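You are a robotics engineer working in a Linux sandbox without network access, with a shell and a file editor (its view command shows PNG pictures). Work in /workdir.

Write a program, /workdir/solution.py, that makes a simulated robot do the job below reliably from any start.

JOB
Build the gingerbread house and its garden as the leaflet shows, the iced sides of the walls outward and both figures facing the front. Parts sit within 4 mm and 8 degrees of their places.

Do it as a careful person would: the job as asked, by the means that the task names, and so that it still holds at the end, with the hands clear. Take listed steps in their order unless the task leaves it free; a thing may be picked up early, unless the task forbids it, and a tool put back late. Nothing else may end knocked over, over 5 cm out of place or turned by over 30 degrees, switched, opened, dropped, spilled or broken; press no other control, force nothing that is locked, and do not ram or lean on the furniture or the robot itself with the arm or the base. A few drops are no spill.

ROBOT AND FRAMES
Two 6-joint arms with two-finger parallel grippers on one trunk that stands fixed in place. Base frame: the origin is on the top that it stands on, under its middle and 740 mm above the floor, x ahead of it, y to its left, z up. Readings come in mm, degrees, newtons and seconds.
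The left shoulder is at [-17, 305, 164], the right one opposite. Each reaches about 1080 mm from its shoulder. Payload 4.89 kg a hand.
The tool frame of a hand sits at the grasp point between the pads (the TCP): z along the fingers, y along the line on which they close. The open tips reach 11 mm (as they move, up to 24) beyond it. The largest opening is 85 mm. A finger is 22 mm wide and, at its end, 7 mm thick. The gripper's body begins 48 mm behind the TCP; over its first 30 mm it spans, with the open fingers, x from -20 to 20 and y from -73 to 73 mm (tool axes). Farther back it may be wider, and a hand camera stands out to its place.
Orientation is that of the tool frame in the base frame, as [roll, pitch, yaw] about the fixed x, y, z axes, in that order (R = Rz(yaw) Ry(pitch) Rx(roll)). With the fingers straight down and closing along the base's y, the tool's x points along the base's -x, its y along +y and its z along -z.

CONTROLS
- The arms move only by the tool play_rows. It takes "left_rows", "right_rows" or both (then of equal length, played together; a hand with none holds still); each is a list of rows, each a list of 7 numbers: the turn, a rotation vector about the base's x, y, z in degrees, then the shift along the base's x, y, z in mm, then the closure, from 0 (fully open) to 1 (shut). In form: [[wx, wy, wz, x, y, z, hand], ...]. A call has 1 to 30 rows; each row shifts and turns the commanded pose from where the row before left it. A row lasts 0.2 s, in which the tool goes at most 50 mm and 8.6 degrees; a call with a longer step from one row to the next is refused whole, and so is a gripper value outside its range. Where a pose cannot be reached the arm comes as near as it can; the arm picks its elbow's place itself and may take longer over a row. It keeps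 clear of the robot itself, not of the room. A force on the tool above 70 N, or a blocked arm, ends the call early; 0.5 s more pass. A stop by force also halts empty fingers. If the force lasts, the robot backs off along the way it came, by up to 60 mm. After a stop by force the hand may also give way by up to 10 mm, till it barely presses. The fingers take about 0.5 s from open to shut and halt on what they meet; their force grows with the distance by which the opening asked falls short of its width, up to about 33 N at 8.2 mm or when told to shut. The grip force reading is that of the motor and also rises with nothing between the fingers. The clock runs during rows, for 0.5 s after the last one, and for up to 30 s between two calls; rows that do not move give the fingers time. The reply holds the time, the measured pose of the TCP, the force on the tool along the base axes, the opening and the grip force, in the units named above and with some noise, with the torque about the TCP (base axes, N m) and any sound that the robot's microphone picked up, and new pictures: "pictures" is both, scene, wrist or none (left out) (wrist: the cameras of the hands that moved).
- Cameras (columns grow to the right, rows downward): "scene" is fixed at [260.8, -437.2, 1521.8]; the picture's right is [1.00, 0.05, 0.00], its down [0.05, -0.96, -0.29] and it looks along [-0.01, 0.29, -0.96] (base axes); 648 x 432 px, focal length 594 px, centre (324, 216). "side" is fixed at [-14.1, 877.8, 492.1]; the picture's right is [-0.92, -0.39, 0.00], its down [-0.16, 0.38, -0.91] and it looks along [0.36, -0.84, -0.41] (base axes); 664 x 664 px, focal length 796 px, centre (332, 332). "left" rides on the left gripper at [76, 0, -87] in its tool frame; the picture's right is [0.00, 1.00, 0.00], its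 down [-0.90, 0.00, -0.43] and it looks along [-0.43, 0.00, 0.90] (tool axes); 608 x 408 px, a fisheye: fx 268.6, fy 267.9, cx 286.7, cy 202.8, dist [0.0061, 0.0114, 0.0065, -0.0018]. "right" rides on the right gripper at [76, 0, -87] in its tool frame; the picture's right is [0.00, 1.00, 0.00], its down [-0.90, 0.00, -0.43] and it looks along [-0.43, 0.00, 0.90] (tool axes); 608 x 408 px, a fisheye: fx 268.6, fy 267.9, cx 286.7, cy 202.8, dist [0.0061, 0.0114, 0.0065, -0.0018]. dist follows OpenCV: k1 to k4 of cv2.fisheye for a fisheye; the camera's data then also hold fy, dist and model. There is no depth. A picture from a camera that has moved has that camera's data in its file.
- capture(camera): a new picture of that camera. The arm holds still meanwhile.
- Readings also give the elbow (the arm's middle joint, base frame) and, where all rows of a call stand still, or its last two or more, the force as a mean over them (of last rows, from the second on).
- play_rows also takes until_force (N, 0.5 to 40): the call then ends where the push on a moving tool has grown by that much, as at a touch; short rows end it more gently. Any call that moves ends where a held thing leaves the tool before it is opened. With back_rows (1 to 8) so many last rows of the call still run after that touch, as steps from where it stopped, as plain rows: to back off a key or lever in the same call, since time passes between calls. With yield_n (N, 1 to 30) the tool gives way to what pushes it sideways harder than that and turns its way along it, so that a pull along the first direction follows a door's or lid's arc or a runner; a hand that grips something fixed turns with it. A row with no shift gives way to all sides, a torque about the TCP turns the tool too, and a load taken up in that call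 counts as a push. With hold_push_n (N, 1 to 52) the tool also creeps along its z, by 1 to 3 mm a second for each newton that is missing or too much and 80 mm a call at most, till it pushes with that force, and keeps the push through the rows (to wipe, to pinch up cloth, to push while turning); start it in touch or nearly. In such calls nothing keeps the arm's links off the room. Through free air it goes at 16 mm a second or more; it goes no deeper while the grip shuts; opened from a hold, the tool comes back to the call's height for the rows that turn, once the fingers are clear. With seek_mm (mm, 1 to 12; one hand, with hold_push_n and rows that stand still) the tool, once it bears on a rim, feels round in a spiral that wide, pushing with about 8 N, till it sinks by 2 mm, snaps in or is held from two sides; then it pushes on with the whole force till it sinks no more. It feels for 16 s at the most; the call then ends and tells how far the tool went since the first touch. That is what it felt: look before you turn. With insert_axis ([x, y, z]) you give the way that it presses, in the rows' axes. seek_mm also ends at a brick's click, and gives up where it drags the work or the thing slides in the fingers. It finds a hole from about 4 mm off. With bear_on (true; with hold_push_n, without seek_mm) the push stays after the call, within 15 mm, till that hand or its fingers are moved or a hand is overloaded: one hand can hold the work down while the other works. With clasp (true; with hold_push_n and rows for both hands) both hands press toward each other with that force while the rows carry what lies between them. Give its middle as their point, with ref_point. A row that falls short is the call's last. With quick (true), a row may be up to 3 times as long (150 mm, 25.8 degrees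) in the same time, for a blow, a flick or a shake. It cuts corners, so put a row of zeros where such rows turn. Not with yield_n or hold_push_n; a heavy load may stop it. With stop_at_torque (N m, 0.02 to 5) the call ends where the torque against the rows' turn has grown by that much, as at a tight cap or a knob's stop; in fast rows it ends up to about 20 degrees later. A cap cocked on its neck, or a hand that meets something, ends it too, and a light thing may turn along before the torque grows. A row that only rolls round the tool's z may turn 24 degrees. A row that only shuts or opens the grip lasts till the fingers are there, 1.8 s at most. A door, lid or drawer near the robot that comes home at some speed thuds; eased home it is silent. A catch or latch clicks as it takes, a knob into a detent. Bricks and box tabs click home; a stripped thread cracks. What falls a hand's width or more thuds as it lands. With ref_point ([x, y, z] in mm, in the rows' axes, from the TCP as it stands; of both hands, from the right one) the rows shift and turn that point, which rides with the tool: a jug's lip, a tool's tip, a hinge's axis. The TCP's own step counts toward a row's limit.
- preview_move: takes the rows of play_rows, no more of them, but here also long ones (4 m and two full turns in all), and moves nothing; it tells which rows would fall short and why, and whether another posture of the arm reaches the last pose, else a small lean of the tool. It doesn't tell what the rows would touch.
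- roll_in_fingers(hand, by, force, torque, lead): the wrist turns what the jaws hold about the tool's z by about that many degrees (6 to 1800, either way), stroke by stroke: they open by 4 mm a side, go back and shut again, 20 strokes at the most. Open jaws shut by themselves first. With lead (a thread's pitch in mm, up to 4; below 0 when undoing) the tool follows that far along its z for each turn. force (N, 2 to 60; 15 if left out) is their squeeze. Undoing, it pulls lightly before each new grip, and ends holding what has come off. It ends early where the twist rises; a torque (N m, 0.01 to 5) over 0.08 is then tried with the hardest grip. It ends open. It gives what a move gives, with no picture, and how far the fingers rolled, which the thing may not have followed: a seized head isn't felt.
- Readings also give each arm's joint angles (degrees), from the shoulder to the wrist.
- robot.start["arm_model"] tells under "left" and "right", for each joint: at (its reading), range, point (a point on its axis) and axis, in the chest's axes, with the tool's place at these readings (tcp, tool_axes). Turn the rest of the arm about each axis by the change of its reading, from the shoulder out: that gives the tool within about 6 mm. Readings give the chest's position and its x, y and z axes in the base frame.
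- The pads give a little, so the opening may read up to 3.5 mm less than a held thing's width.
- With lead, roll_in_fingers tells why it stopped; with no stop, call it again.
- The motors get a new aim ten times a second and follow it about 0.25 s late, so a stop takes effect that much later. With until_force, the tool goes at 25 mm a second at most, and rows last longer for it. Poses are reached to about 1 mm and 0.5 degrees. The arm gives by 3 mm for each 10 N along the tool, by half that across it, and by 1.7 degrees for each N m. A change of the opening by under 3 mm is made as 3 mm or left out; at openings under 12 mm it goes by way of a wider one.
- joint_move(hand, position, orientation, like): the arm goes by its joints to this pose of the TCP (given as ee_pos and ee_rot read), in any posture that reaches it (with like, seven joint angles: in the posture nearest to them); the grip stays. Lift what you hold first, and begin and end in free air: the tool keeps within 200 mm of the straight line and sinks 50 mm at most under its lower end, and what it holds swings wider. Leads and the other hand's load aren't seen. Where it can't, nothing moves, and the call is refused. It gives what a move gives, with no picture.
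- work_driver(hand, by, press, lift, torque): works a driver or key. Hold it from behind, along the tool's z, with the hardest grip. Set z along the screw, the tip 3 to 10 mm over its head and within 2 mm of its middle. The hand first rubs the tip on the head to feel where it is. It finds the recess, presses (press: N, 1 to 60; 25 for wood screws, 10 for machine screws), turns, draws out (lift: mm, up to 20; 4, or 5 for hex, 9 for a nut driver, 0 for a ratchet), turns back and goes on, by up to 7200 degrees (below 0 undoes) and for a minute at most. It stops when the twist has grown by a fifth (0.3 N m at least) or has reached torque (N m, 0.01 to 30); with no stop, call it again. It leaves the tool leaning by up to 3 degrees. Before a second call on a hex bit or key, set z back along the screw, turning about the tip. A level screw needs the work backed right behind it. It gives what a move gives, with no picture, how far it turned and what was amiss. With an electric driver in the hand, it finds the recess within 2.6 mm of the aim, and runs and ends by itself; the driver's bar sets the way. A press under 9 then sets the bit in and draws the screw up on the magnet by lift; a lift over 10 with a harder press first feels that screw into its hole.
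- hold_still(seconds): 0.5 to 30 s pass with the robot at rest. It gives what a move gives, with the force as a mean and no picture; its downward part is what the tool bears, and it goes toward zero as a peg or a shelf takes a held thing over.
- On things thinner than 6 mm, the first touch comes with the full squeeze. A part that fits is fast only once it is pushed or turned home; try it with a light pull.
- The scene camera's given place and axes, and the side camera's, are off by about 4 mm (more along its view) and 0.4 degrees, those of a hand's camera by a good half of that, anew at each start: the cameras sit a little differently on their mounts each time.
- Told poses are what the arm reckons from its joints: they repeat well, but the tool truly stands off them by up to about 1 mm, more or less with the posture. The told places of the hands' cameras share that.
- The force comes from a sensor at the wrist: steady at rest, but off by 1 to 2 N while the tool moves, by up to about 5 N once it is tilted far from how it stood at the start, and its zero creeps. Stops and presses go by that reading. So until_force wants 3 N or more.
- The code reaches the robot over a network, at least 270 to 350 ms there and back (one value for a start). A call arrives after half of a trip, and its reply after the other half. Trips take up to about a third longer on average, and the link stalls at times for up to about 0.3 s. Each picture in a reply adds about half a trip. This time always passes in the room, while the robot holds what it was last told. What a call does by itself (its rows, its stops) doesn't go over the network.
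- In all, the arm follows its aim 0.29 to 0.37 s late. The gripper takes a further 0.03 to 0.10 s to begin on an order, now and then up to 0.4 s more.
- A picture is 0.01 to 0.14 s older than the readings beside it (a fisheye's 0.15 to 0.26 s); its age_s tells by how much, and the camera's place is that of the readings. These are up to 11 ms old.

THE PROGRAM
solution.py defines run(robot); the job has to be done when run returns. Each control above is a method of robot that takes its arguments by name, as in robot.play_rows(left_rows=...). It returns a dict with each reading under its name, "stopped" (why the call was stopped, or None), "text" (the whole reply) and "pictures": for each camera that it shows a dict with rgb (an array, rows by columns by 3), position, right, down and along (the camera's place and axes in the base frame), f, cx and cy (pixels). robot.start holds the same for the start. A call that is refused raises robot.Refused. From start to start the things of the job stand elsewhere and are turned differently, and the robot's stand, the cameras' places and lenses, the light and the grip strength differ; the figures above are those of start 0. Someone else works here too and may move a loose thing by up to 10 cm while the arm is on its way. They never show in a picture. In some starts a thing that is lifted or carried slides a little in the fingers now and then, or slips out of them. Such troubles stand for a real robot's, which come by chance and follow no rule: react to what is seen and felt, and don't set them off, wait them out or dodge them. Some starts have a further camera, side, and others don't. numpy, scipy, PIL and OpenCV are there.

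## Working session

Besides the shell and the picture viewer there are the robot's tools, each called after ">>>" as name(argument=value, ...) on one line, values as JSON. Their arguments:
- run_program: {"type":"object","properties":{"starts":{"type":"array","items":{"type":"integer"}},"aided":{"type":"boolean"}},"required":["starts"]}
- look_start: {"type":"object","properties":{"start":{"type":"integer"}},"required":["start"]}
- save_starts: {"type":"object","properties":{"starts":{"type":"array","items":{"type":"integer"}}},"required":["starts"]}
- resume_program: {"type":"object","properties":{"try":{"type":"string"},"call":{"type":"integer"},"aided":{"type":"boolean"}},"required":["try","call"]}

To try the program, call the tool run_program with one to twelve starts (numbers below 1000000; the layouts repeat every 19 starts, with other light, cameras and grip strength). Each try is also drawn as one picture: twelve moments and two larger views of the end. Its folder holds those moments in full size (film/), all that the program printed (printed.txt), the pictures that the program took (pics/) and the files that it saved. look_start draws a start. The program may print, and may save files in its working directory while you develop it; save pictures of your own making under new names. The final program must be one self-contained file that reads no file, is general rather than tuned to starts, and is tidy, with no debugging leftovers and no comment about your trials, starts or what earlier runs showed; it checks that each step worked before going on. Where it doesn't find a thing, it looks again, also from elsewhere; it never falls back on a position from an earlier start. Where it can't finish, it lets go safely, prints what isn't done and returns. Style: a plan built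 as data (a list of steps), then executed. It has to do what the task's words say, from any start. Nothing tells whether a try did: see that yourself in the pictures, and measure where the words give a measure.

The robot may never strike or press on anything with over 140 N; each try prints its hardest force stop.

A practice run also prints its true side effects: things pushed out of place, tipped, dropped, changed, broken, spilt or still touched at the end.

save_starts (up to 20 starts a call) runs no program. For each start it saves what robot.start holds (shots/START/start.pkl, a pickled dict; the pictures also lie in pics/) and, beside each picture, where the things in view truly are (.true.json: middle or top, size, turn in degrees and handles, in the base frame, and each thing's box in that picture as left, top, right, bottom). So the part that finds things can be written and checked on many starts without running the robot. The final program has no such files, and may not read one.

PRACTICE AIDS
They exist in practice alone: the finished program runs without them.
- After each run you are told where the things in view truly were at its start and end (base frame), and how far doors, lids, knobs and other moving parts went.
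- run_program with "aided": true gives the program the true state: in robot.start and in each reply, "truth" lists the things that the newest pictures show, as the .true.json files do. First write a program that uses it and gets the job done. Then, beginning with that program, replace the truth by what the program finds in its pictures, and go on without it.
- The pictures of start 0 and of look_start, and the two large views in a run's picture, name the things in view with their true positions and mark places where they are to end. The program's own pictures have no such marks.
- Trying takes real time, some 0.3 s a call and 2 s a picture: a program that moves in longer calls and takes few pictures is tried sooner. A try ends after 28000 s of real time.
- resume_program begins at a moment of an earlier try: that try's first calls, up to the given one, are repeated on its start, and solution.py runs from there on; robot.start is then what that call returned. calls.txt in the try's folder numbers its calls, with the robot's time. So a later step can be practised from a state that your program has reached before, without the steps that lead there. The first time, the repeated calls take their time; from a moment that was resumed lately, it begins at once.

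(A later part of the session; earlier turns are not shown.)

```bash
cd /workdir; cat src/70_work.py
```

```text
# ----------------------------------------------------------------------------
# The work: choosing a grasp, picking a part up and setting it down
# ----------------------------------------------------------------------------

FAR, NEAR = 90.0, 36.0
LIFT, HOVER, RETREAT = 35.0, 22.0, 45.0
LEAST_ROOM = 0.8
STEEPEST = 78.0
TRIES = 12
TOLERANCES = (2.2, 3), (2.6, 4.5), (3, 6)  # how near a part has to get to each pose of its way, try after try
STEM_LEAD = 1.5
LEAN = 1.8  # how far aside a lollipop's ball is let go
CREEP = (0.25, 0.6, 0.25, 0.6, 0.2, 0.6)  # the share of a grip's slide that needs no strong evidence

Picks = collections.namedtuple("Picks", "arm part grip holds costs")
Pick = collections.namedtuple("Pick", "arm part grip hold cost")


def approach_stroke(tools):
    """The poses that a hand passes on its way to a grasp, as a stack of stacks."""
    return np.array([backed(tools, distance) for distance in (0, 12, NEAR, FAR)])


def lift_stroke(tools):
    return np.array([raised(tools, height) for height in (0, 15, LIFT)])


def place_stroke(way, holds):
    """The same for setting down along a way. `holds` are tool poses in the part's frame."""
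    tools = [point @ holds for point in way]
    midway = straight(way[-2], way[-1], [0.5])[0] @ holds
    return np.array([*tools[::-1], midway, raised(tools[0], HOVER), *(backed(tools[-1], d) for d in (15, RETREAT))])


def turns_of(kind):
    return kind.shape.symmetries[::len(kind.shape.symmetries) // 24 or 1]


class Planner(Scene):
    def __init__(self, robot):
        super().__init__(robot)
        self.tries = collections.Counter()

    def holder_of(self, step):
        """The part that sits in the step's place, if one does.

        A lollipop that leans far is set anew, but only a few times."""
        for part in self.bodies:
            if part.kind is step.kind and all(part is not arm.load for arm in self.arms):
                angle = 8 if not step.socket else 6.3 if self.tries[step] < 7 else 12
                if part.shape.alike(part.world, self.board.world @ step.place, 3.5, angle):
                    return part
        return None

    def pending(self):
        return [step for step in PLAN if not self.holder_of(step)]

    def spares(self, kind):
        """The parts of a kind that are still to be built in. One that lies on the board has to go first."""
        built = [self.holder_of(step) for step in PLAN]
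        parts = [part for part in self.bodies if part.kind is kind and part not in built]
        middles = [apply(inv(self.board.world) @ part.world, part.shape.middle) for part in parts]
        return [part for part, middle in zip(parts, middles) if (np.abs(middle) < self.board.shape.high)[:2].all()] or parts

    def stroke_costs(self, arm, stroke, opening, ignore=()):
        """How much each of the strokes is disliked for its tilt and for want of room; infinite where it won't do.

        Once the part is in hand, it may use up some of the reserves that were planned for it."""
        reserve, least = (JOINT_RESERVE / 2, 0) if arm.load else (JOINT_RESERVE, LEAST_ROOM)
        joints = joints_at(arm.side, stroke, reserve).reshape(len(stroke), -1, 6)
        smooth = (np.abs(joints - joints[0]).max((0, 2)) < 60) & (tilt_of(stroke[0]) < STEEPEST - 2 * least)
        room, beside = np.where(smooth, np.inf, -np.inf), np.full((len(PARKS), len(smooth)), np.inf)
        for stage in joints:
            hopeful = np.flatnonzero(room > least)
            for batch in np.array_split(hopeful, len(hopeful) // 200 + 1) if len(hopeful) else ():
                room[batch] = np.minimum(room[batch], arm.room(stage[batch], opening, ignore, alone=True))
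                beside[:, batch] = np.minimum(beside[:, batch], [arm.room_to_other(stage[batch], park) for park in PARKS])
        room = np.minimum(room, beside.max(0) - 4)
        cost = (tilt_of(stroke[0]) / 45) ** 2 + 3 / np.clip(room, LEAST_ROOM, 8)
        return np.where(room > least, cost + norm(stroke[0, :, :2, 3] - SHOULDER[:2] * [1, arm.side]) / 600, np.inf)

    def place_costs(self, arm, step, part, grip, holds):
        """The same for the step, for each hold and each of the like ways to turn the part."""
        stroke = place_stroke(self.board.world @ step.way, (turns_of(step.kind) @ holds[:, None]).reshape(-1, 4, 4))
        return self.stroke_costs(arm, stroke, grip.opening, [part]).reshape(len(holds), -1)

    def load_costs(self, arm, step):
        return self.place_costs(arm, step, arm.load, arm.grip, arm.hold[None])[0]

    def picks_of(self, part, shuffle=0.0):
        """All the ways to pick the part up."""
        found = []
        for arm, grip in itertools.product(self.arms, part.kind.grips):
            holds, costs = grip.holds_for(part.world)
            for stroke, opening, ignore in ((approach_stroke, grip.opening, []), (lift_stroke, grip.width, [part])):
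                if len(holds):
                    costs = costs + self.stroke_costs(arm, stroke(part.world @ holds), opening, ignore) / 2
                    holds, costs = holds[costs < np.inf], costs[costs < np.inf]
            if len(holds):
                found.append(Picks(arm, part, grip, holds, costs + self.random.uniform(0, shuffle, len(costs))))
        return found

    def picks_after(self, stopover, part):
        before = part.local, part.parent
        part.local, part.parent = stopover.place, self.board
        picks = self.picks_of(part)
        part.local, part.parent = before
        return picks

    def best_pick(self, step, picks):
        """Of these picks the one that suits the step best, or None."""
        place, options = self.board.world @ step.place, []
        for arm, part, grip, holds, costs in picks:
            likely = np.argsort(costs + (tilt_of(place @ holds) / 45) ** 2)[:600 // len(turns_of(step.kind))]
            costs = costs[likely] + self.place_costs(arm, step, part, grip, holds[likely]).min(1)
            costs += norm(part.world[:3, 3] - place[:3, 3]) / 200
            options += [Pick(arm, part, grip, holds[likely[costs.argmin()]], costs.min())] if costs.min() < np.inf else []
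        return min(options, key=lambda pick: pick.cost, default=None)

    def stopovers(self, part, least=0.0):
        """Steps that put the part down in a free place at least so far off: standing in a rack, or lying on the table."""
        def nearest(places, others, needed):
            places = np.array([place for place in places if norm(place[:3, 3] - part.world[:3, 3]) >= least])
            places = places[room_among(carried(places, part.kind.shape.balls), others, table=False) > needed]
            return inv(self.board.world) @ places[np.argsort(norm(places[:, :3, 3] - part.world[:3, 3]))[:14]]

        others, steps = [other for other in self.bodies if other is not part], []
        racks = [tray.world @ pose(side * x, y, TRAY_TOP, yaw=yaw) for side, tray in self.trays.items()
                 for x, y, _ in RACKS.values() for yaw in (0, 180)]
        for stand in part.kind.stands:
            places = nearest([rack @ stand for rack in racks], [other for other in others if other.kind], 6)
            steps += [Step("rack", part.kind, place, (raised(place, 16), raised(place, -0.5))) for place in places]
        for rest in part.kind.rests[:-1] or part.kind.rests:
            spots = self.random.uniform([200, -520, 0], [600, 660, 360], (150, 3))
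            places = nearest([pose(x, y, yaw=yaw) @ rest for x, y, yaw in spots], others, 28)
            steps += [Step("table", part.kind, place, (raised(place, 16), raised(place, 1))) for place in places]
        return steps

    def detour(self, step, part, picks):
        """A stopover from which the part gets to its place, straight or by way of a second one, and the pick for it."""
        stopovers = self.stopovers(part)
        onward = functools.cache(lambda stopover: self.picks_after(stopover, part))
        last = functools.cache(lambda stopover: self.best_pick(step, onward(stopover)))
        firsts = sorted(((first, pick) for first in stopovers if (pick := self.best_pick(first, picks))), key=lambda o: o[1].cost)
        options = list(itertools.islice((option for option in firsts if last(option[0])), 6))
        if options:
            return min(options, key=lambda option: option[1].cost + last(option[0]).cost)
        return next(((first, pick) for first, pick in firsts
                     if any(last(second) and self.best_pick(second, onward(first)) for second in stopovers)), None)

    def clearing(self, part):
        """A stopover for a loose part that keeps the fingers from this one, and the pick for it."""
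        built = [self.holder_of(step) for step in PLAN]
        loose = [other for other in self.bodies if other.kind and other is not part and other not in built]
        balls = carried(part.world[None], part.shape.balls)
        for room, other in sorted(((room_among(balls, [other], False, 90)[0], other) for other in loose), key=lambda o: o[0]):
            picks = self.picks_of(other) if room < 90 else []
            for stopover in self.stopovers(other, 150) if picks else ():
                if stopover.name == "rack" and (pick := self.best_pick(stopover, picks)):
                    return stopover, pick
        return None

    def choose(self, step, shuffle):
        """The step to take, and the pick for it: this one, or else one that makes a part handier."""
        picks = {part: self.picks_of(part, shuffle) for part in self.spares(step.kind)}
        if pick := self.best_pick(step, sum(picks.values(), [])):
            return step, pick
        for part in picks:
            if option := self.detour(step, part, picks[part]) or self.clearing(part):
                return option
        raise Setback(f"there is no way to bring the {step.name} to its place")


class Builder(Planner):
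    fumbles = 0  # how often the part in hand could not be set down

    def grasp(self, arm, part, grip, hold):
        goal = part.world @ hold
        arm.claim(np.concatenate([approach_stroke(goal), lift_stroke(goal)]))
        arm.travel(backed(goal, FAR))
        arm.open_to(grip.opening)
        self.unsure.add(part)
        views = []
        for _ in range(2):
            views.append(arm.look())
            before, local = part.world, part.local
            if not self.measure(views, {**self.ground_near(part), part: part.kind.play})[part].good:
                part.local = local
                raise Setback(f"the {part.name} is not where it was")
            goal = shifted(goal, (part.world - before)[:3, 3]) if grip.ball else part.world @ hold
            if arm.room(joints_at(arm.side, goal), alone=True)[0] < -1:
                raise Setback(f"there is no room to grasp the {part.name}")
            arm.move(backed(goal, NEAR))
        if arm.feel([goal]):
            raise Setback(f"the fingers met something on their way to the {part.name}")
        arm.take(part, grip, inv(part.world) @ goal)
        self.unsure.remove(part)
        self.fumbles = 0

    def neighbours(self, part):
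        return [other for other in family_of(self.board, self.bodies)[1:]
                if other is not part and norm(other.world[:3, 3] - part.world[:3, 3]) < 130]

    def check_ground(self, part, views):
        grounds = self.ground_near(part)
        matches = self.measure(views, grounds, self.neighbours(part), (9, 6, 4, 2.5, 1.5))
        for ground in grounds:
            if matches[ground].missing and matches[ground].expected > 300:
                raise Setback(f"the {ground.name} is not where it was")

    def check_load(self, arm, views, doubt):
        """Measures how the held part sits in the fingers and over the board; in `doubt`, it may have slid far."""
        part, seat, held = arm.load, arm.seat, arm.seat.local
        self.check_ground(part, views)
        if arm.grip.ball:
            fit(views, self.bodies, [part], {seat: (0.6, 0.4, 0.6, 0.2, 0.2, 0.2)})
            return
        match = settle(views, self.bodies, part, seat, [(held, 0)], np.multiply(arm.grip.slide, CREEP))
        if doubt or not match.good:
            crept = seat.local
            slid = settle(views, self.bodies, part, seat, arm.slides(held), arm.grip.slide)
            surprise = min(2 * sum(gap(crept, seat.local)), 0.12 * match.expected, 20)
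            match, seat.local = (slid, seat.local) if slid.score > match.score + surprise else (match, crept)
        if match.missing:
            seat.local = held
            raise Setback(f"the {part.name} does not sit in the fingers as it did")

    def check_stem(self, arm, views):
        """Measures where a held lollipop's stem points, if the pictures leave no doubt of it. Returns whether they do."""
        part, seat, held = arm.load, arm.seat, (arm.load.local, arm.seat.local)
        self.check_ground(part, views)
        for _ in range(2):
            fit(views, self.bodies, [part], {seat: arm.grip.slide}, (9, 5, 2.5, 1.5))
            world, lead = find_stem(views, part.world)
            part.put(world, seat)
        fit(views, self.bodies, [part], {seat: arm.grip.slide}, (4, 2.5, 1.5))
        if lead < STEM_LEAD:
            part.local, seat.local = held
        return lead >= STEM_LEAD

    def size_up(self, arm, step, stroke):
        """Measures the load as it hovers over its place. Returns the arms that have it in view."""
        part = arm.load
        passed = [part.world] if arm.grip.ball else self.board.world @ step.way[-2:]
        points = np.concatenate([apply(T, part.shape.outline) for T in passed])
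        views = [arm.look()]
        views += self.watch(arm.other, points, views, stroke)
        if not arm.grip.ball:
            self.check_load(arm, views, True)
            return [arm, arm.other][:len(views)]
        for _ in range(3 if step.socket else 1):
            views += self.watch(arm.other, points, views, stroke)
            if self.check_stem(arm, views) or not step.socket:
                return [arm, arm.other][:len(views)]
        raise Setback(f"it is not plain where the stem of the {part.name} points")

    def ease_off(self, arm, place):
        """Lays a lollipop's stem against the wall of its socket and frees the ball by and by, so that it doesn't topple."""
        aside = LEAN * unit(np.cross(arm.tool[:3, 1], UP)) + (place - arm.load.world)[:3, 3] * [1, 1, 0]
        arm.feel([raised(arm.tool, 2), raised(shifted(arm.tool, aside), 2), shifted(arm.tool, aside)])
        arm.unload()
        for slack in (0.7, 3.8):
            arm.open_to(arm.grip.width + slack)

    def check_lean(self, part, step, views):
        """Measures how far a lollipop leans in its socket."""
        self.check_ground(part, views)
        part.parent, ring = self.board, [5 * ray_from(azimuth, 0)[:2] for azimuth in range(0, 360, 60)]
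        starts = [(leaning(step.place, *offset), 0) for offset in [(0, 0), *ring]]
        match = settle(views, self.bodies, part, part, starts, (2, 2, 0.4, 1, 1, 0))
        part.local = leaning(step.place, *(part.local - step.place)[:2, 3])
        return match

    def check_stance(self, part, views):
        """Measures a built part anew if it proves to lean in its rails."""
        before = part.local
        starts = [(before, 0), *((before @ pose(roll=roll), 20) for roll in (-5, 5))]
        match = settle(views, self.bodies, part, part, starts, (0.5, 0.5, 0.3, 2, 0.3, 0.5))
        if not match.good or gap(before, part.local)[1] < 3:
            part.local = before

    def check_rest(self, part, step, views):
        """Measures where a part has come to rest, and whether its neighbours still stand as they did."""
        if step.socket:
            matches = {part: self.check_lean(part, step, views)}
        else:
            matches = self.measure(views, {**self.ground_near(part), part: part.kind.play}, self.neighbours(part))
        for other, match in matches.items():
            if other is not part and other.kind is GABLE and match.expected > 60 and not match.good:
                self.check_stance(other, views)
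        if matches[part].missing:
            self.bodies.remove(part)
            raise Setback(f"the {part.name} did not stay in its place")

    def release(self, arm, step, place, eyes):
        """Lets the load go, draws the hand back, and looks at the outcome."""
        part = arm.load
        self.ease_off(arm, self.board.world @ place) if step.socket else arm.unload()
        part.local, part.parent = place, self.board
        arm.open_to(arm.grip.opening)
        arm.move(backed(arm.tool, RETREAT), step=12)
        self.check_rest(part, step, [eye.look() for eye in eyes])

    def set_down(self, arm, step):
        part, costs = arm.load, self.load_costs(arm, step)
        turn = turns_of(step.kind)[costs.argmin()]
        self.fumbles += 1

        def tool_for(point):
            return self.board.world @ point @ turn @ arm.hold

        stroke = place_stroke(self.board.world @ step.way, turn @ arm.hold)
        arm.claim(stroke)
        arm.travel(raised(tool_for(step.way[0]), HOVER * (2 * self.fumbles - 1 if step.socket else 1)))
        eyes = self.size_up(arm, step, stroke)

        for last, point in zip((raised(step.way[0], HOVER), *step.way), step.way):
            for tolerance in TOLERANCES[:1 if step.socket else None]:
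                goals = [tool_for(last), tool_for(point)]
                if arm.room(joints_at(arm.side, goals), ignore=[part], alone=True).min() < -1:
                    raise Setback(f"the {part.name} has shifted too far in the fingers")
                touched = arm.feel(goals)
                self.check_load(arm, [eye.look() for eye in eyes], touched)
                if part.shape.alike(part.world, self.board.world @ point, *tolerance):
                    break
                arm.feel([tool_for(last) @ inv(tool_for(point)) @ arm.tool] if touched else [tool_for(last)], force=8)
            else:
                raise Setback(f"the {part.name} does not go into its place")
        self.release(arm, step, step.place @ turn, eyes)

    def set_upright(self, arm, step):
        """Straightens a part that leans in its rails without taking it out."""
        arm.feel([self.board.world @ step.place @ arm.hold])
        self.release(arm, step, step.place, [arm])

    def let_go(self, arm):
        """Lowers the load onto a free patch of the table, however it is held, and opens the fingers."""
        part, reach = arm.load, 1.5 * arm.load.shape.radius
        spots = self.random.uniform([200, -520, 0], [600, 660, 360], (300, 3))
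        lows = np.array([pose(x, y, finger_reach(arm.opening) + 6, yaw=yaw) @ FINGERS_DOWN for x, y, yaw in spots])
        others = [body for body in self.bodies if body is not part]
        room = room_among(carried(lows, np.zeros((1, 4))), others, table=False, enough=reach + 40)
        for low in lows[np.argsort(norm(lows[:, :3, 3] - arm.tool[:3, 3]) / 20 - room)][:40]:
            joints = joints_at(arm.side, [low, raised(low, 2 * reach), raised(low, 2 * reach + FAR)], JOINT_RESERVE)
            if arm.room(joints, ignore=[part], alone=True).min() > 0 and (way := arm.route(joints[1])) is not None:
                arm.follow(way)
                arm.feel([low], force=3)
                self.bodies.remove(arm.unload())
                arm.open_to(arm.grip.opening)
                return arm.move(raised(arm.tool, FAR), step=12)
        raise Setback(f"there is no place to put the {part.name} down")

    def lay_aside(self, arm):
        stopovers = self.stopovers(arm.load) if self.fumbles < 4 else []
        costs = [self.load_costs(arm, stopover).min() + 5 * (stopover.name == "table") for stopover in stopovers]
        if min(costs, default=np.inf) == np.inf:
            return self.let_go(arm)
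        self.set_down(arm, stopovers[np.argmin(costs)])

    def carry_out(self, step):
        """Takes the step, or a step toward it."""
        for arm in self.arms:
            if arm.load:
                fitting = arm.load.kind is step.kind and self.fumbles < 3 and self.load_costs(arm, step).min() < np.inf
                return self.set_down(arm, step) if fitting else self.lay_aside(arm)
        for part in self.spares(step.kind):
            if part in self.unsure:
                self.inspect(part)
        if part := self.holder_of(step):
            return part.put(part.world, self.board)
        step, (arm, part, grip, hold, _) = self.choose(step, shuffle=0.4 * self.tries[step])
        self.grasp(arm, part, grip, hold)
        distance, angle = gap(part.world, self.board.world @ step.place)
        if step.kind is GABLE and distance < 2.5 and angle < 10:
            return self.set_upright(arm, step)
        arm.move(raised(arm.tool, LIFT), step=12)
        if self.load_costs(arm, step).min() < np.inf:
            self.set_down(arm, step)

    def withdraw(self):
        """Takes the hands out from among the things, as far as the arms reach."""
        for arm in self.arms:
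            goals = np.array([(raised if arm.load else backed)(arm.tool, RETREAT * share) for share in (1, 0.5)])
            goals = goals[~np.isnan(joints_at(arm.side, goals)[:, 0])]
            if len(goals) and arm.room(arm.joints)[0] < TRAVEL_ROOM and arm.tool[2, 3] < 200:
                with contextlib.suppress(Setback):
                    arm.feel(goals[:1], force=8)

    def review(self):
        """Looks the whole table over and, once all is built, the lollipops closely, since they may sag."""
        self.withdraw()
        views = self.take_stock()
        if not self.calibrated:
            self.calibrate(views)
        for step in PLAN:
            if step.socket and not self.pending() and (views := self.close_views(self.holder_of(step))):
                self.check_rest(self.holder_of(step), step, views)

    def build(self):
        """Works through the plan, with a review at the start, after each setback and at the end."""
        for arm in self.arms:
            arm.move(raised(arm.tool, max(380 - arm.tool[2, 3], 0)))
        in_doubt = True
        while (pending := self.pending()) or in_doubt:
            step = pending[0] if pending else PLAN[-1]
            if self.tries[step] == TRIES:
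                return
            try:
                if in_doubt:
                    self.review()
                    in_doubt = False
                else:
                    self.carry_out(step)
                    self.tries[step] += 1
                    in_doubt = not self.pending()
            except (Setback, self.robot.Refused) as setback:
                print(f"{step.name}: {setback}")
                self.tries[step] += 1
                in_doubt = True

    def leave(self):
        """Puts down what is still held, and takes the hands well clear."""
        self.withdraw()
        for arm in self.arms:
            with contextlib.suppress(Setback):
                if arm.load:
                    self.let_go(arm)
                arm.park()


def run(robot):
    builder = Builder(robot)
    for stage in (builder.build, builder.leave):
        try:
            stage()
        except (Setback, robot.Refused) as trouble:
            print(f"Stopped: {trouble}")
    pending = builder.pending()
    print("Not done: " + ", ".join(step.name for step in pending) if pending else "The house and its garden are built.")
```

```bash
cd /workdir; cat src/00_head.py src/60_scene.py
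```

```text
import collections
import contextlib
import functools
import itertools
import math
from dataclasses import dataclass

import cv2
import numpy as np
from scipy.spatial import ConvexHull
from scipy.spatial.transform import Rotation

# ----------------------------------------------------------------------------
# Poses (4 x 4 matrices, mm and degrees)
# ----------------------------------------------------------------------------


def pose(x=0.0, y=0.0, z=0.0, roll=0.0, pitch=0.0, yaw=0.0):
    T = np.eye(4)
    T[:3, :3] = Rotation.from_euler("xyz", [roll, pitch, yaw], degrees=True).as_matrix()
    T[:3, 3] = x, y, z
    return T


def twisted(twist):
    """The pose of a shift and a rotation vector."""
    T = np.eye(4)
    T[:3, :3] = Rotation.from_rotvec(twist[3:], degrees=True).as_matrix()
    T[:3, 3] = twist[:3]
    return T


def twist_of(T):
    return np.r_[T[:3, 3], Rotation.from_matrix(T[:3, :3]).as_rotvec(degrees=True)]


def inv(T):
    out = np.eye(4)
    out[:3, :3] = T[:3, :3].T
    out[:3, 3] = -T[:3, :3].T @ T[:3, 3]
    return out


def apply(T, points):
    return np.asarray(points, float) @ T[:3, :3].T + T[:3, 3]


def shifted(T, shift):
    out = T.copy()
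    out[:3, 3] += shift
    return out


def raised(poses, height):
    return pose(z=height) @ poses


def backed(tools, distance):
    return tools @ pose(z=-distance)


def norm(v):
    return np.linalg.norm(v, axis=-1)


def unit(v):
    v = np.asarray(v, float)
    return v / np.maximum(norm(v), 1e-9)[..., None]


def gap(A, B):
    """Distance and angle between two poses."""
    twist = twist_of(inv(A) @ B)
    return norm(twist[:3]), norm(twist[3:])


def aligned(T, direction):
    """The pose, turned the shortest way till its z has this direction."""
    x, y, z = unit(direction) @ T[:3, :3]
    return T @ twisted(np.r_[0, 0, 0, unit([-y, x, 0]) * math.degrees(math.acos(min(z, 1)))])


def tilt_of(tools):
    return np.degrees(np.arccos(np.clip(-tools[..., 2, 2], -1, 1)))


UP = np.array([0.0, 0.0, 1.0])
FINGERS_DOWN = pose(pitch=180)


# ----------------------------------------------------------------------------
# The scene: what stands where, and how it is found
# ----------------------------------------------------------------------------

HAND_SLOP = (0.35, 0.35, 0.35, 0.08, 0.08, 0.08)
MOUNT_PLAY = (3, 3, 3, 0.2, 0.2, 0.2)
LEVEL_PLAY = (10, 10, 0, 0, 0, 5)
NUDGE = (1.5, 1.5, 0.1, 0.03, 0.03, 0.6)
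SURVEY_HEIGHT = 480.0
SURVEY_SPOTS = [(280, 430, 0), (280, -230, 0), (380, 0, 180), (380, 190, 180)]


def ray_from(azimuth, elevation):
    return -pose(pitch=-elevation, yaw=azimuth)[:3, 0]


SIGHT_RAYS = np.array([ray_from(a, e) for e in (22, 33, 45, 58, 72) for a in range(0, 360, 15)])
VANTAGES = np.array(list(itertools.product(range(len(SIGHT_RAYS)), (190, 225, 270, 320), range(0, 360, 45), (14, 24))))
VANTAGE_TOOLS = np.array([facing(np.zeros(3), SIGHT_RAYS[index], *rest) for index, *rest in VANTAGES])


def part_of(kind, local=None, parent=None):
    return Body(kind.name, kind.shape, local, parent, kind)


def resting_poses(kind):
    return [raised(rest, level) for rest in kind.rests for level in (0, TRAY_TOP, RAIL_TOP - 4)]


def loose_play(kind):
    """How far a part may be off a resting pose where it has fallen. A round part has no spin to speak of."""
    return np.sign(kind.play) * (5, 5, 5, 8, 8, 8)


class Scene:
    def __init__(self, robot):
        self.robot, self.bodies, self.calibrated = robot, [], False
        self.arms = left, right = Arm(robot, "left", self.bodies), Arm(robot, "right", self.bodies)
        left.other, right.other = right, left
        self.random = np.random.default_rng(0)
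        self.board = Body("board", board_shape())
        self.leaflet = Body("leaflet", leaflet_shape())
        self.trays = {side: Body("tray", tray_shape(side)) for side in (-1, 1)}
        self.parts, self.unsure = [], set()
        for side, tray in self.trays.items():
            racked = {"gable": GABLE, "wall": WALL, "forked": FORKED, "pointed": POINTED, "fence": FENCE,
                      "figure": SNOWMAN if side > 0 else MAN}
            self.parts += [part_of(racked[name], pose(side * x, y, TRAY_TOP), tray) for name, (x, y, _) in RACKS.items()]
        self.parts += map(part_of, (ROOF, ROOF, STICK, ORANGE_LOLLIPOP, PURPLE_LOLLIPOP))

    def measure(self, views, play, also=(), reaches=(7, 4, 2.5, 1.5)):
        """Fits the frames in `play`, and the hands with them; the bodies in `also` are matched, too."""
        hands = {frame: HAND_SLOP for frame in [*(view.hand for view in views), *(arm.hand for arm in self.arms)]}
        return fit(views, self.bodies, [body for body in [*play, *also] if body.shape], {**hands, **play}, reaches)

    def ground_near(self, part):
        return {body: NUDGE for body in (self.board, *self.trays.values()) if norm(body.world[:2, 3] - part.world[:2, 3]) < 220}

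    def overview(self, spread):
        """Pictures of the whole table from above, taken by the hands that are empty."""
        views = []
        for x, y, roll in SURVEY_SPOTS:
            target = self.random.normal([x, y, 0], [spread, spread, 0])
            goal = facing(target, unit(self.random.normal(-UP, spread / 300)), SURVEY_HEIGHT - spread, roll)
            for arm in sorted(self.arms, key=lambda arm: arm.side * (100 - y)):
                displace = spread > 0 or not arm.other.load
                if not arm.load and arm.room(joints_at(arm.side, goal, JOINT_RESERVE), WIDE_OPEN, alone=displace)[0] > 0:
                    arm.travel(goal)
                    arm.open_to(WIDE_OPEN)
                    views.append(arm.look())
                    arm.open_to(AJAR)
                    break
        return views

    def seek(self, views, body):
        """Searches the pictures for the body: first where such a thing is likeliest, then everywhere."""
        area, facing_robot = WORK_AREA.copy(), (-132, -47)
        if body.kind:
            return search(views, self.bodies, body, resting_poses(body.kind), loose_play(body.kind))
        if body is self.leaflet:
            area[0, 0] = 300
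        elif body is not self.board:
            area[int(body is self.trays[1]), 1] = self.board.world[1, 3]
        likeliest = [] if body is self.board else [(facing_robot, area)]
        return any(search(views, self.bodies, body, [pose()], LEVEL_PLAY, *where)
                   for where in [*likeliest, ((0, 360), WORK_AREA)])

    def is_gone(self, views, part):
        """Whether the part is plainly missing from its place in these pictures, and in closer ones too."""
        local = part.local
        match = fit(views, self.bodies, [part], {part: np.multiply(part.kind.play, 0.5)})[part]
        part.local = local
        if not match.absent:
            return False
        if close := self.close_views(part):
            match = self.measure(close, {**self.ground_near(part), part: part.kind.play})[part]
            part.local = local
        return match.absent

    def survey(self, views):
        """Brings all that isn't in a hand up to date from these pictures. Returns what is not found."""
        lost = []
        for body in (self.board, *self.trays.values(), self.leaflet):
            if body in self.bodies and not fit(views, self.bodies, [body], {body: np.multiply(NUDGE, 3)})[body].missing:
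                continue
            newcomers = [] if body in self.bodies else family_of(body, self.parts)
            self.bodies += newcomers
            if not self.seek(views, body):
                lost.append(body)
                self.bodies[:] = [other for other in self.bodies if other not in newcomers]
                if body is self.board:
                    break
            elif body is self.board:
                mounts = {arm.mount: MOUNT_PLAY for arm in self.arms if arm.mount.local is CAMERA_MOUNT}
                fit(views, self.bodies, [body], {body: np.multiply(NUDGE, 2), **mounts})
        held = [arm.load for arm in self.arms]
        for part in sorted(self.parts, key=lambda part: part in self.bodies) if not lost else ():
            if part in self.bodies:
                if part in held or not self.is_gone(views, part):
                    continue
                self.bodies.remove(part)
            if self.seek(views, part):
                self.bodies.append(part)
                self.unsure.add(part)
            else:
                lost.append(part)
        return lost

    def take_stock(self):
        """Looks the table over, from new places as long as something is not found. Returns the last pictures."""
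        unknown = Body("unknown", Shape([block((260, 800), (-700, 700), (0, 275), ROOM)]), pose())
        for spread in (0, 30, 50):
            self.bodies += [] if self.leaflet in self.bodies else [unknown]
            try:
                views = self.overview(spread)
            finally:
                self.bodies[:] = [body for body in self.bodies if body is not unknown]
            lost = self.survey(views) if views else [self.board]
            if not lost:
                break
        for body in lost:
            if not body.kind:
                raise Setback(f"the {body.name} is not to be found")
        return views

    def calibrate(self, views):
        """Finds how the cameras sit on the hands, from close pictures of the board."""
        corners = apply(self.board.world, list(itertools.product((-110, 0, 110), (-80, 0, 80), [RAIL_TOP + 2])))
        for arm in self.arms:
            arm.other.park(joints_at(arm.side, facing(corners.mean(0), -UP, 250, 0)))
            close = []
            for _ in range(3):
                close += self.watch(arm, corners, close)
            views = views + close
        for _ in range(2):
            things = {body: np.multiply(NUDGE, 2) for body in (self.board, *self.trays.values())}
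            hands = {view.hand: HAND_SLOP for view in views}
            fit(views, self.bodies, things, {**things, **hands, **{arm.mount: MOUNT_PLAY for arm in self.arms}})
        self.calibrated = True

    def sight(self, points, views, blockers, subject):
        """How much each of the sight rays tells of the points, besides what the given pictures show."""
        middle = points.mean(0)
        toward = unit(middle - 230 * SIGHT_RAYS[:, None] - points).reshape(-1, 3)
        origins = np.tile(points, (len(SIGHT_RAYS), 1)) + 5 * toward
        along = toward @ blockers[:, :3].T - (toward * origins).sum(1)[:, None]
        beside = (blockers[:, :3] ** 2).sum(1) - 2 * origins @ blockers[:, :3].T + (origins ** 2).sum(1)[:, None] - along ** 2
        clear = ~((along > 0) & (along < 200) & (beside < blockers[:, 3] ** 2)).any(1)
        for body in self.bodies:
            if body is not subject:
                clear &= body.shape.cast(apply(inv(body.world), origins), toward @ body.world[:3, :3])[0] > 230
        taken = [unit(middle - view.camera[:3, 3]) for view in views]
        worth = []
        for ray, seen in zip(SIGHT_RAYS, clear.reshape(len(SIGHT_RAYS), -1)):
            offsets = np.cross(points - middle, ray) * seen[:, None]
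            spread = np.linalg.svd(offsets, compute_uv=False) @ [1, 2, 0] * math.sqrt(seen.mean())
            worth.append(spread * min([0.8, *(norm(np.cross(ray, other)) for other in taken)]))
        return np.array(worth) / (max(worth) + 1e-9)

    def watch(self, arm, points, views=(), busy=()):
        """Looks at the points from a new side, clear of the poses that the other hand will be `busy` in.

        Returns a list with the picture, or an empty one if there is no place to look from."""
        tools = VANTAGE_TOOLS.copy()
        tools[:, :3, 3] += points.mean(0)
        joints = joints_at(arm.side, tools, JOINT_RESERVE)
        index, distance, _, _ = VANTAGES.T
        score = self.sight(points, views, arm.other.balls(), arm.other.load)[index] * (185 / distance) ** 0.7
        score *= (1 - np.abs(joints - arm.joints).max(1) / 1200) * np.interp(joints[:, 0], [50, 90], [1, 0.5])
        order = np.argsort(-score)[:np.count_nonzero(score > 0)]
        others = np.vstack([arm.other.joints, *(joints_at(arm.other.side, tool) for tool in busy)])
        others = others[~np.isnan(others[:, 0])]

        def free():
            for batch in np.array_split(order, len(order) // 80 + 1):
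                batch = batch[arm.room_to_other(joints[batch], others) > TRAVEL_ROOM]
                yield from batch[arm.room(joints[batch]) > TRAVEL_ROOM + 6][:2]

        for choice in itertools.islice(free(), 6):
            if (way := arm.route(joints[choice])) is not None:
                arm.follow(way)
                return [arm.look()]
        return []

    def close_views(self, part):
        """Up to two pictures of the part, from different sides."""
        views = []
        for arm in sorted(self.arms, key=lambda arm: -arm.side * part.world[1, 3]):
            for attempt in range(3):
                if len(views) < min(attempt + 1, 2) and not arm.load:
                    if attempt > len(views):
                        arm.other.park()
                    views += self.watch(arm, apply(part.world, part.shape.outline), views)
        return views

    def inspect(self, part):
        """Finds from close pictures just how a loose part lies, and which face it shows."""
        views, world, parent = self.close_views(part), part.world, part.parent
        if not views:
            return
        middle, play = pose(*part.shape.middle), loose_play(part.kind)
        jolts = self.random.normal(0, play, (8, 6)) * np.linspace(0, 1.3, 8)[:, None]
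        starts = [(world @ pose(yaw=flip) @ middle @ twisted(jolt) @ inv(middle), flip / 90) for jolt in jolts for flip in (0, 180)]
        evidence = [Evidence(view, [body for body in self.bodies if body is not part]) for view in views]
        area = world[:2, 3] + [[-50], [50]]
        others = candidates(evidence, part, self.bodies, resting_poses(part.kind), (0, 360), area)
        starts += [(T, 4) for T in itertools.islice(others, 8)]
        settle(views, self.bodies, part, part, starts, play)
        part.put(part.world, parent if part.shape.alike(part.world, world, 8, 12) else None)
        if self.measure(views, {**self.ground_near(part), part: part.kind.play})[part].missing:
            self.bodies.remove(part)
            raise Setback(f"the {part.name} is not where it seemed to be")
        self.unsure.remove(part)
```

```bash
cd /workdir; cat src/50_arm.py
```

```text
# ----------------------------------------------------------------------------
# An arm: its readings, its moves and its camera
# ----------------------------------------------------------------------------

TRAVEL_ROOM = 12.0
SELF_ROOM = 15.0
LINK_ROOM = np.c_[np.zeros((len(LINK_OF_BALL), 3)), np.where(LINK_OF_BALL < 4, 2, 1) * SELF_ROOM]
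SNAG_ROOM = 10.0  # degrees kept from a posture that the robot would not take
LOAD_ROOM = 6.0
JOINT_SPREAD = np.array([28.0, 20.0, 22.0, 28.0, 24.0, 40.0])


class Setback(Exception):
    """Something did not go as planned, so that the step has to be begun anew."""


def turns_between(tools):
    return Rotation.from_matrix(tools[1:, :3, :3] @ np.swapaxes(tools[:-1, :3, :3], 1, 2)).as_rotvec(degrees=True)


def efforts(tools, step, turn):
    """How many rows each stretch between successive poses needs."""
    return np.maximum(norm(np.diff(tools[:, :3, 3], axis=0)) / step, norm(turns_between(tools)) / turn)


def straight(start, end, fractions):
    turn = Rotation.from_matrix(end[:3, :3] @ start[:3, :3].T).as_rotvec()
    tools = np.tile(start, (len(fractions), 1, 1))
    tools[:, :3, :3] = Rotation.from_rotvec(np.outer(fractions, turn)).as_matrix() @ start[:3, :3]
    tools[:, :3, 3] += np.outer(fractions, end[:3, 3] - start[:3, 3])
    return tools


def eased(effort):
    """The fractions of a move after each row, with a soft start and a soft end."""
    speeds = np.r_[0.25, 0.6, np.ones(max(math.ceil(effort - 1.7), 0)), 0.6, 0.25, 0.08, 0]
    return np.cumsum(speeds) / speeds.sum()


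def facing(target, ray, distance, roll, above=12):
    """The tool pose whose camera sees the target along this ray, some degrees above the middle of its picture."""
    level = unit(np.cross(ray, [-0.01, 0.0, 1.0]))
    T = np.eye(4)
    T[:3] = np.c_[level, np.cross(ray, level), ray, target - distance * ray]
    return T @ pose(yaw=roll) @ pose(roll=-above) @ inv(CAMERA_MOUNT)


def explore(start, end, free, random):
    """Grows a tree of free stretches from either end till the two meet. Returns the corners of a way, or None."""
    def nearest(tree, joints):
        return min(tree, key=lambda way: norm((way[-1] - joints) / JOINT_SPREAD))

    trees = [[start]], [[end]]
    for turn in range(400):
        aim = random.normal(start + random.uniform() * (end - start) - [0, 15, 5, 20, 0, 0], JOINT_SPREAD)
        way = nearest(trees[turn % 2], aim)
        stride = min(random.uniform(0.3, 1.5) / norm((aim - way[-1]) / JOINT_SPREAD), 1)
        corner = np.clip(way[-1] + stride * (aim - way[-1]), JOINT_LOW + JOINT_RESERVE, JOINT_HIGH - JOINT_RESERVE)
        if free(way[-1], corner):
            trees[turn % 2].append(way + [corner])
            other = nearest(trees[1 - turn % 2], corner)
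            if free(corner, other[-1]):
                rest = (way + [corner] + other[::-1])[::-1 if turn % 2 else 1]
                corners = []
                while len(rest) > 1:
                    corners.append(rest[0])
                    rest = rest[next((k for k in range(len(rest) - 1, 1, -1) if free(rest[0], rest[k])), 1):]
                return corners + rest
    return None


class Arm:
    def __init__(self, robot, name, obstacles):
        self.robot, self.name, self.obstacles = robot, name, obstacles
        self.side = 1 if name == "left" else -1
        self.fixtures = np.concatenate([MAST, rod(SHOULDER * [1, -self.side, 0], SHOULDER * [1, -self.side, 1], 112, 5)])
        self.mount = Body("mount", local=CAMERA_MOUNT)
        self.random = np.random.default_rng(0)
        self.other = self.load = self.grip = None
        self.snags = []
        self.seat = Body("seat")  # the frame between the pads that the load rides in
        self.told, self.hand = np.eye(4), Body("hand", local=np.eye(4))
        self.read(robot.start)
        self.closure = closure_for(self.opening)

    @property
    def tool(self):
        """The tool's pose: the one that is told, with what the last pictures corrected."""
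        return self.hand.local

    @property
    def hold(self):
        """The tool's pose in the frame of its load."""
        return inv(self.seat.local @ self.load.local)

    def assume(self, tool):
        """Gives the hand a new frame, so that earlier pictures keep theirs."""
        self.hand = self.seat.parent = Body("hand", local=tool)

    def read(self, reply):
        told = pose(*reply[f"{self.name}_ee_pos"], *reply[f"{self.name}_ee_rot"])
        self.assume(self.tool @ inv(self.told) @ told)
        self.told = told
        self.joints = np.delete(reply[f"{self.name}_joint angles"], 2)
        self.opening, self.force = reply[f"{self.name}_grip_width"], reply[f"{self.name}_grasp_force"]

    def balls(self):
        links = link_balls(skeleton(self.side, self.joints)[0])
        return np.concatenate([links[0], carried(self.tool[None], hand_balls(self.opening))[0]])

    def bulk(self, joints, opening=None, loaded=True):
        """A cover of the arm, the hand and its load that no other part of the robot should enter."""
        points, tools = skeleton(self.side, joints)
        hand = hand_bulk(opening or self.opening)
        if self.load and loaded:
            hand = np.concatenate([hand, np.insert(apply(inv(self.hold), self.load.shape.outline), 3, 13, axis=1)])
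        return np.concatenate([(link_balls(points) + LINK_ROOM)[:, LINK_OF_BALL > 0], carried(tools, hand)], axis=1)

    def room_to_other(self, joints, other_joints):
        """For each of a stack of joint angles, the least room to the other arm in any of these postures."""
        return room_between(self.bulk(joints), self.other.bulk(other_joints).reshape(1, -1, 4))

    def room(self, joints, opening=None, ignore=(), alone=False):
        """The room that the arm keeps from everything, for a stack of joint angles.

        With `alone`, neither its load nor the other arm counts."""
        joints = np.reshape(joints, (-1, 6))
        room, valid = np.full(len(joints), -np.inf), ~np.isnan(joints).any(1)
        if not valid.any():
            return room
        points, tools = skeleton(self.side, joints[valid])
        opening = opening or self.opening
        links, bulk, hand = link_balls(points), self.bulk(joints[valid], opening, not alone), hand_balls(opening)
        others = self.fixtures
        if not alone:
            others = np.concatenate([others, self.other.bulk(self.other.joints)[0]])
            if self.load:
                hand = np.concatenate([hand, carried(inv(self.hold)[None], self.load.shape.balls + [0, 0, 0, LOAD_ROOM])[0]])
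        balls = np.concatenate([links[:, LINK_OF_BALL > 1], carried(tools, hand)], axis=1)
        bodies = [body for body in self.obstacles if body is not self.load and body not in ignore]
        hands = bulk[:, np.count_nonzero(LINK_OF_BALL):]
        wrist = np.concatenate([links[:, LINK_OF_BALL > 6], hands], axis=1)
        room[valid] = np.min([room_among(balls, bodies), room_between(bulk, others[None]),
                              room_between(wrist, links[:, LINK_OF_BALL < 3]) - SELF_ROOM,
                              room_between(hands, links[:, LINK_OF_BALL == 4]) - SELF_ROOM,
                              *(np.abs(joints[valid] - snag).max(1) - SNAG_ROOM for snag in self.snags)], axis=0)
        return room

    def play(self, tools, **options):
        """Takes the tool through these poses, one a row. Returns why it was stopped, if it was."""
        tools = np.concatenate([self.tool[None], tools])
        rows = np.c_[turns_between(tools), np.diff(tools[:, :3, 3], axis=0), np.full(len(tools) - 1, self.closure)]
        for first in range(0, len(rows), 30):
            reply = self.robot.play_rows(**{f"{self.name}_rows": rows[first:first + 30].tolist()}, **options)
            self.read(reply)
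            if self.load and self.force < 0.6:
                self.read(self.robot.hold_still(seconds=0.5))
            if self.load and self.force < 0.6:
                part = self.unload()
                self.obstacles.remove(part)
                raise Setback(f"the {part.name} has slipped out of the fingers")
            if reply["stopped"]:
                return reply["stopped"]
            misses = [sum(gap(self.tool, tool)) for tool in tools[first:first + 31]]
            if misses[-1] > 15:
                snag = joints_at(self.side, tools[first + min(np.argmin(misses) + 1, len(misses) - 1)])
                self.snags += list(snag[~np.isnan(snag[:, 0])])
                raise Setback(f"the {self.name} arm fell short")
        return None

    def arrive(self, tools, leeway=3.5, **options):
        """The same, where it has to get to the last pose unless it is to stop at a touch. Returns whether it did stop."""
        stopped = self.play(tools, **options)
        distance, angle = gap(self.tool, tools[-1])
        if not (stopped and options) and (stopped or max(distance, 1.7 * angle) > leeway):
            raise Setback(f"the {self.name} arm did not arrive ({stopped or 'it fell short'})")
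        return stopped is not None

    def move(self, goal, step=30.0):
        self.arrive(straight(self.tool, goal, eased(efforts(np.array([self.tool, goal]), step, 5.0)[0])))

    def feel(self, goals, force=4.0):
        """Goes slowly through the goals and stops at a touch. Returns whether there was one."""
        corners = np.array([self.tool, *goals])
        counts = np.ceil(efforts(corners, 4.0, 2.5) + 1)
        tools = [straight(a, b, 1 - (1 - np.arange(1, count + 1) / count) ** 1.2) for a, b, count in zip(corners, goals, counts)]
        return self.arrive(np.concatenate(tools), until_force=force)

    def open_to(self, opening):
        self.closure = closure_for(opening)
        self.play(np.array([self.tool] * 3))

    def take(self, part, grip, hold):
        """Shuts the fingers on the part, a little farther each time till they hold it."""
        for attempt, squeeze in enumerate(grip.squeezes):
            self.open_to(grip.width - squeeze)
            enough = 1.9 if grip.ball else max(3 - 0.35 * attempt, 1.9)
            if self.force > enough and abs(self.opening - grip.width) < 3.5 + grip.width / 25:
                self.load, self.grip = part, grip
                self.seat.local = pose(z=finger_reach(grip.width) - grip.depth)
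                part.put(self.tool @ inv(hold), self.seat)
                part.shape = part.kind.shape.squashed(hold[:3, 1], min(0.03, 0.6 / grip.width))
                return
            self.open_to(grip.opening)
        raise Setback(f"the fingers did not get hold of the {part.name}")

    def slides(self, seat):
        """Poses that the load's seat may have slid to from this one, and how unlikely each is."""
        down = unit(self.tool[2, :3] @ seat[:3, :3] * [-1, 0, -1])
        widest = 4 * self.grip.slide[4]
        turns = np.linspace(-widest, widest, int(widest / 9) * 2 + 1)
        return [(seat @ pose(*depth * down, pitch=turn), 0.1 * (depth + abs(turn))) for depth in (0, 7, 14) for turn in turns]

    def unload(self):
        part, self.load = self.load, None
        part.put(part.world)
        part.shape = part.kind.shape
        return part

    def stretch(self, a, b):
        """Joint angles in small steps from a to b."""
        return np.linspace(a, b, int(efforts(skeleton(self.side, np.linspace(a, b, 9))[1], 9, 3).sum()) + 2)

    def route(self, end):
        """A free way to these joint angles, as a stack of joint angles, or None."""
        start_room, end_room = self.room([self.joints, end])
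        if end_room < 0:
            return None

        def free(a, b):
            joints = self.stretch(a, b)
            needed = np.minimum(start_room + 0.3 * np.abs(joints - self.joints).max(1),
                                end_room + 0.3 * np.abs(joints - end).max(1)).clip(None, TRAVEL_ROOM + 2) - 2
            return all((self.room(joints[first::4]) > needed[first::4]).all() for first in (2, 0, 1, 3))

        goal = skeleton(self.side, end)[1][0]
        for up, down in ((0, 0), (50, 50), (110, 0), (0, 110), (110, 110), (200, 200)):
            middle = joints_at(self.side, [raised(self.told, up), raised(goal, down)], JOINT_RESERVE / 2)
            corners = [self.joints, *middle[~np.isnan(middle[:, 0])], end]
            if all(free(a, b) for a, b in zip(corners, corners[1:])):
                break
        else:
            corners = explore(self.joints, end, free, self.random)
        return corners and np.concatenate([self.stretch(a, b) for a, b in zip(corners, corners[1:])])

    def follow(self, joints):
        """Goes along a way, the slower the less room it has."""
        room = np.convolve(np.pad(self.room(joints), 3, "edge"), np.ones(7) / 7, "valid")
        pace = np.interp(room[1:], [10, 28], [0.35, 1])
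        effort = np.r_[0, np.cumsum(efforts(skeleton(self.side, joints)[1], 42, 7.5) / pace + 1e-6)]
        rows = np.stack([np.interp(eased(effort[-1]) * effort[-1], effort, q) for q in joints.T], axis=1)
        self.assume(self.told)
        self.arrive(skeleton(self.side, rows)[1], leeway=10)

    def parks_clear_of(self, other_joints):
        """The parking postures that leave the other arm room for these postures, the nearest first."""
        room = self.room_to_other(PARKS, other_joints)
        order = np.argsort(norm((PARKS - self.joints) / JOINT_SPREAD) - np.minimum(room, 40))
        return PARKS[order[room[order] > 0]]

    def park(self, other_joints=None):
        for park in self.parks_clear_of(self.other.joints if other_joints is None else other_joints):
            if (way := self.route(park)) is not None:
                return self.follow(way)
        raise Setback(f"the {self.name} arm cannot make way")

    def claim(self, tools):
        """Sends the other arm off if it is in the way of these poses."""
        joints = joints_at(self.side, tools)
        joints = joints[~np.isnan(joints[:, 0])]
        if len(joints) and self.room_to_other(joints, self.other.joints).min() < TRAVEL_ROOM:
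            self.other.park(joints)

    def travel(self, goal):
        """Goes to the goal through free air. The other arm makes way if it has to."""
        end = joints_at(self.side, goal)[0]
        self.claim(goal)
        way = self.route(end)
        for park in () if np.isnan(end[0]) else self.other.parks_clear_of(end):
            if way is None and (aside := self.other.route(park)) is not None:
                self.other.follow(aside)
                way = self.route(end)
        if way is None:
            raise Setback(f"there is no free way for the {self.name} arm")
        self.follow(way)

    def look(self):
        picture = self.robot.capture(camera=self.name)["pictures"][self.name]
        return View(picture, self.hand, self.mount, np.concatenate([self.balls(), self.other.balls(), MAST]))
```

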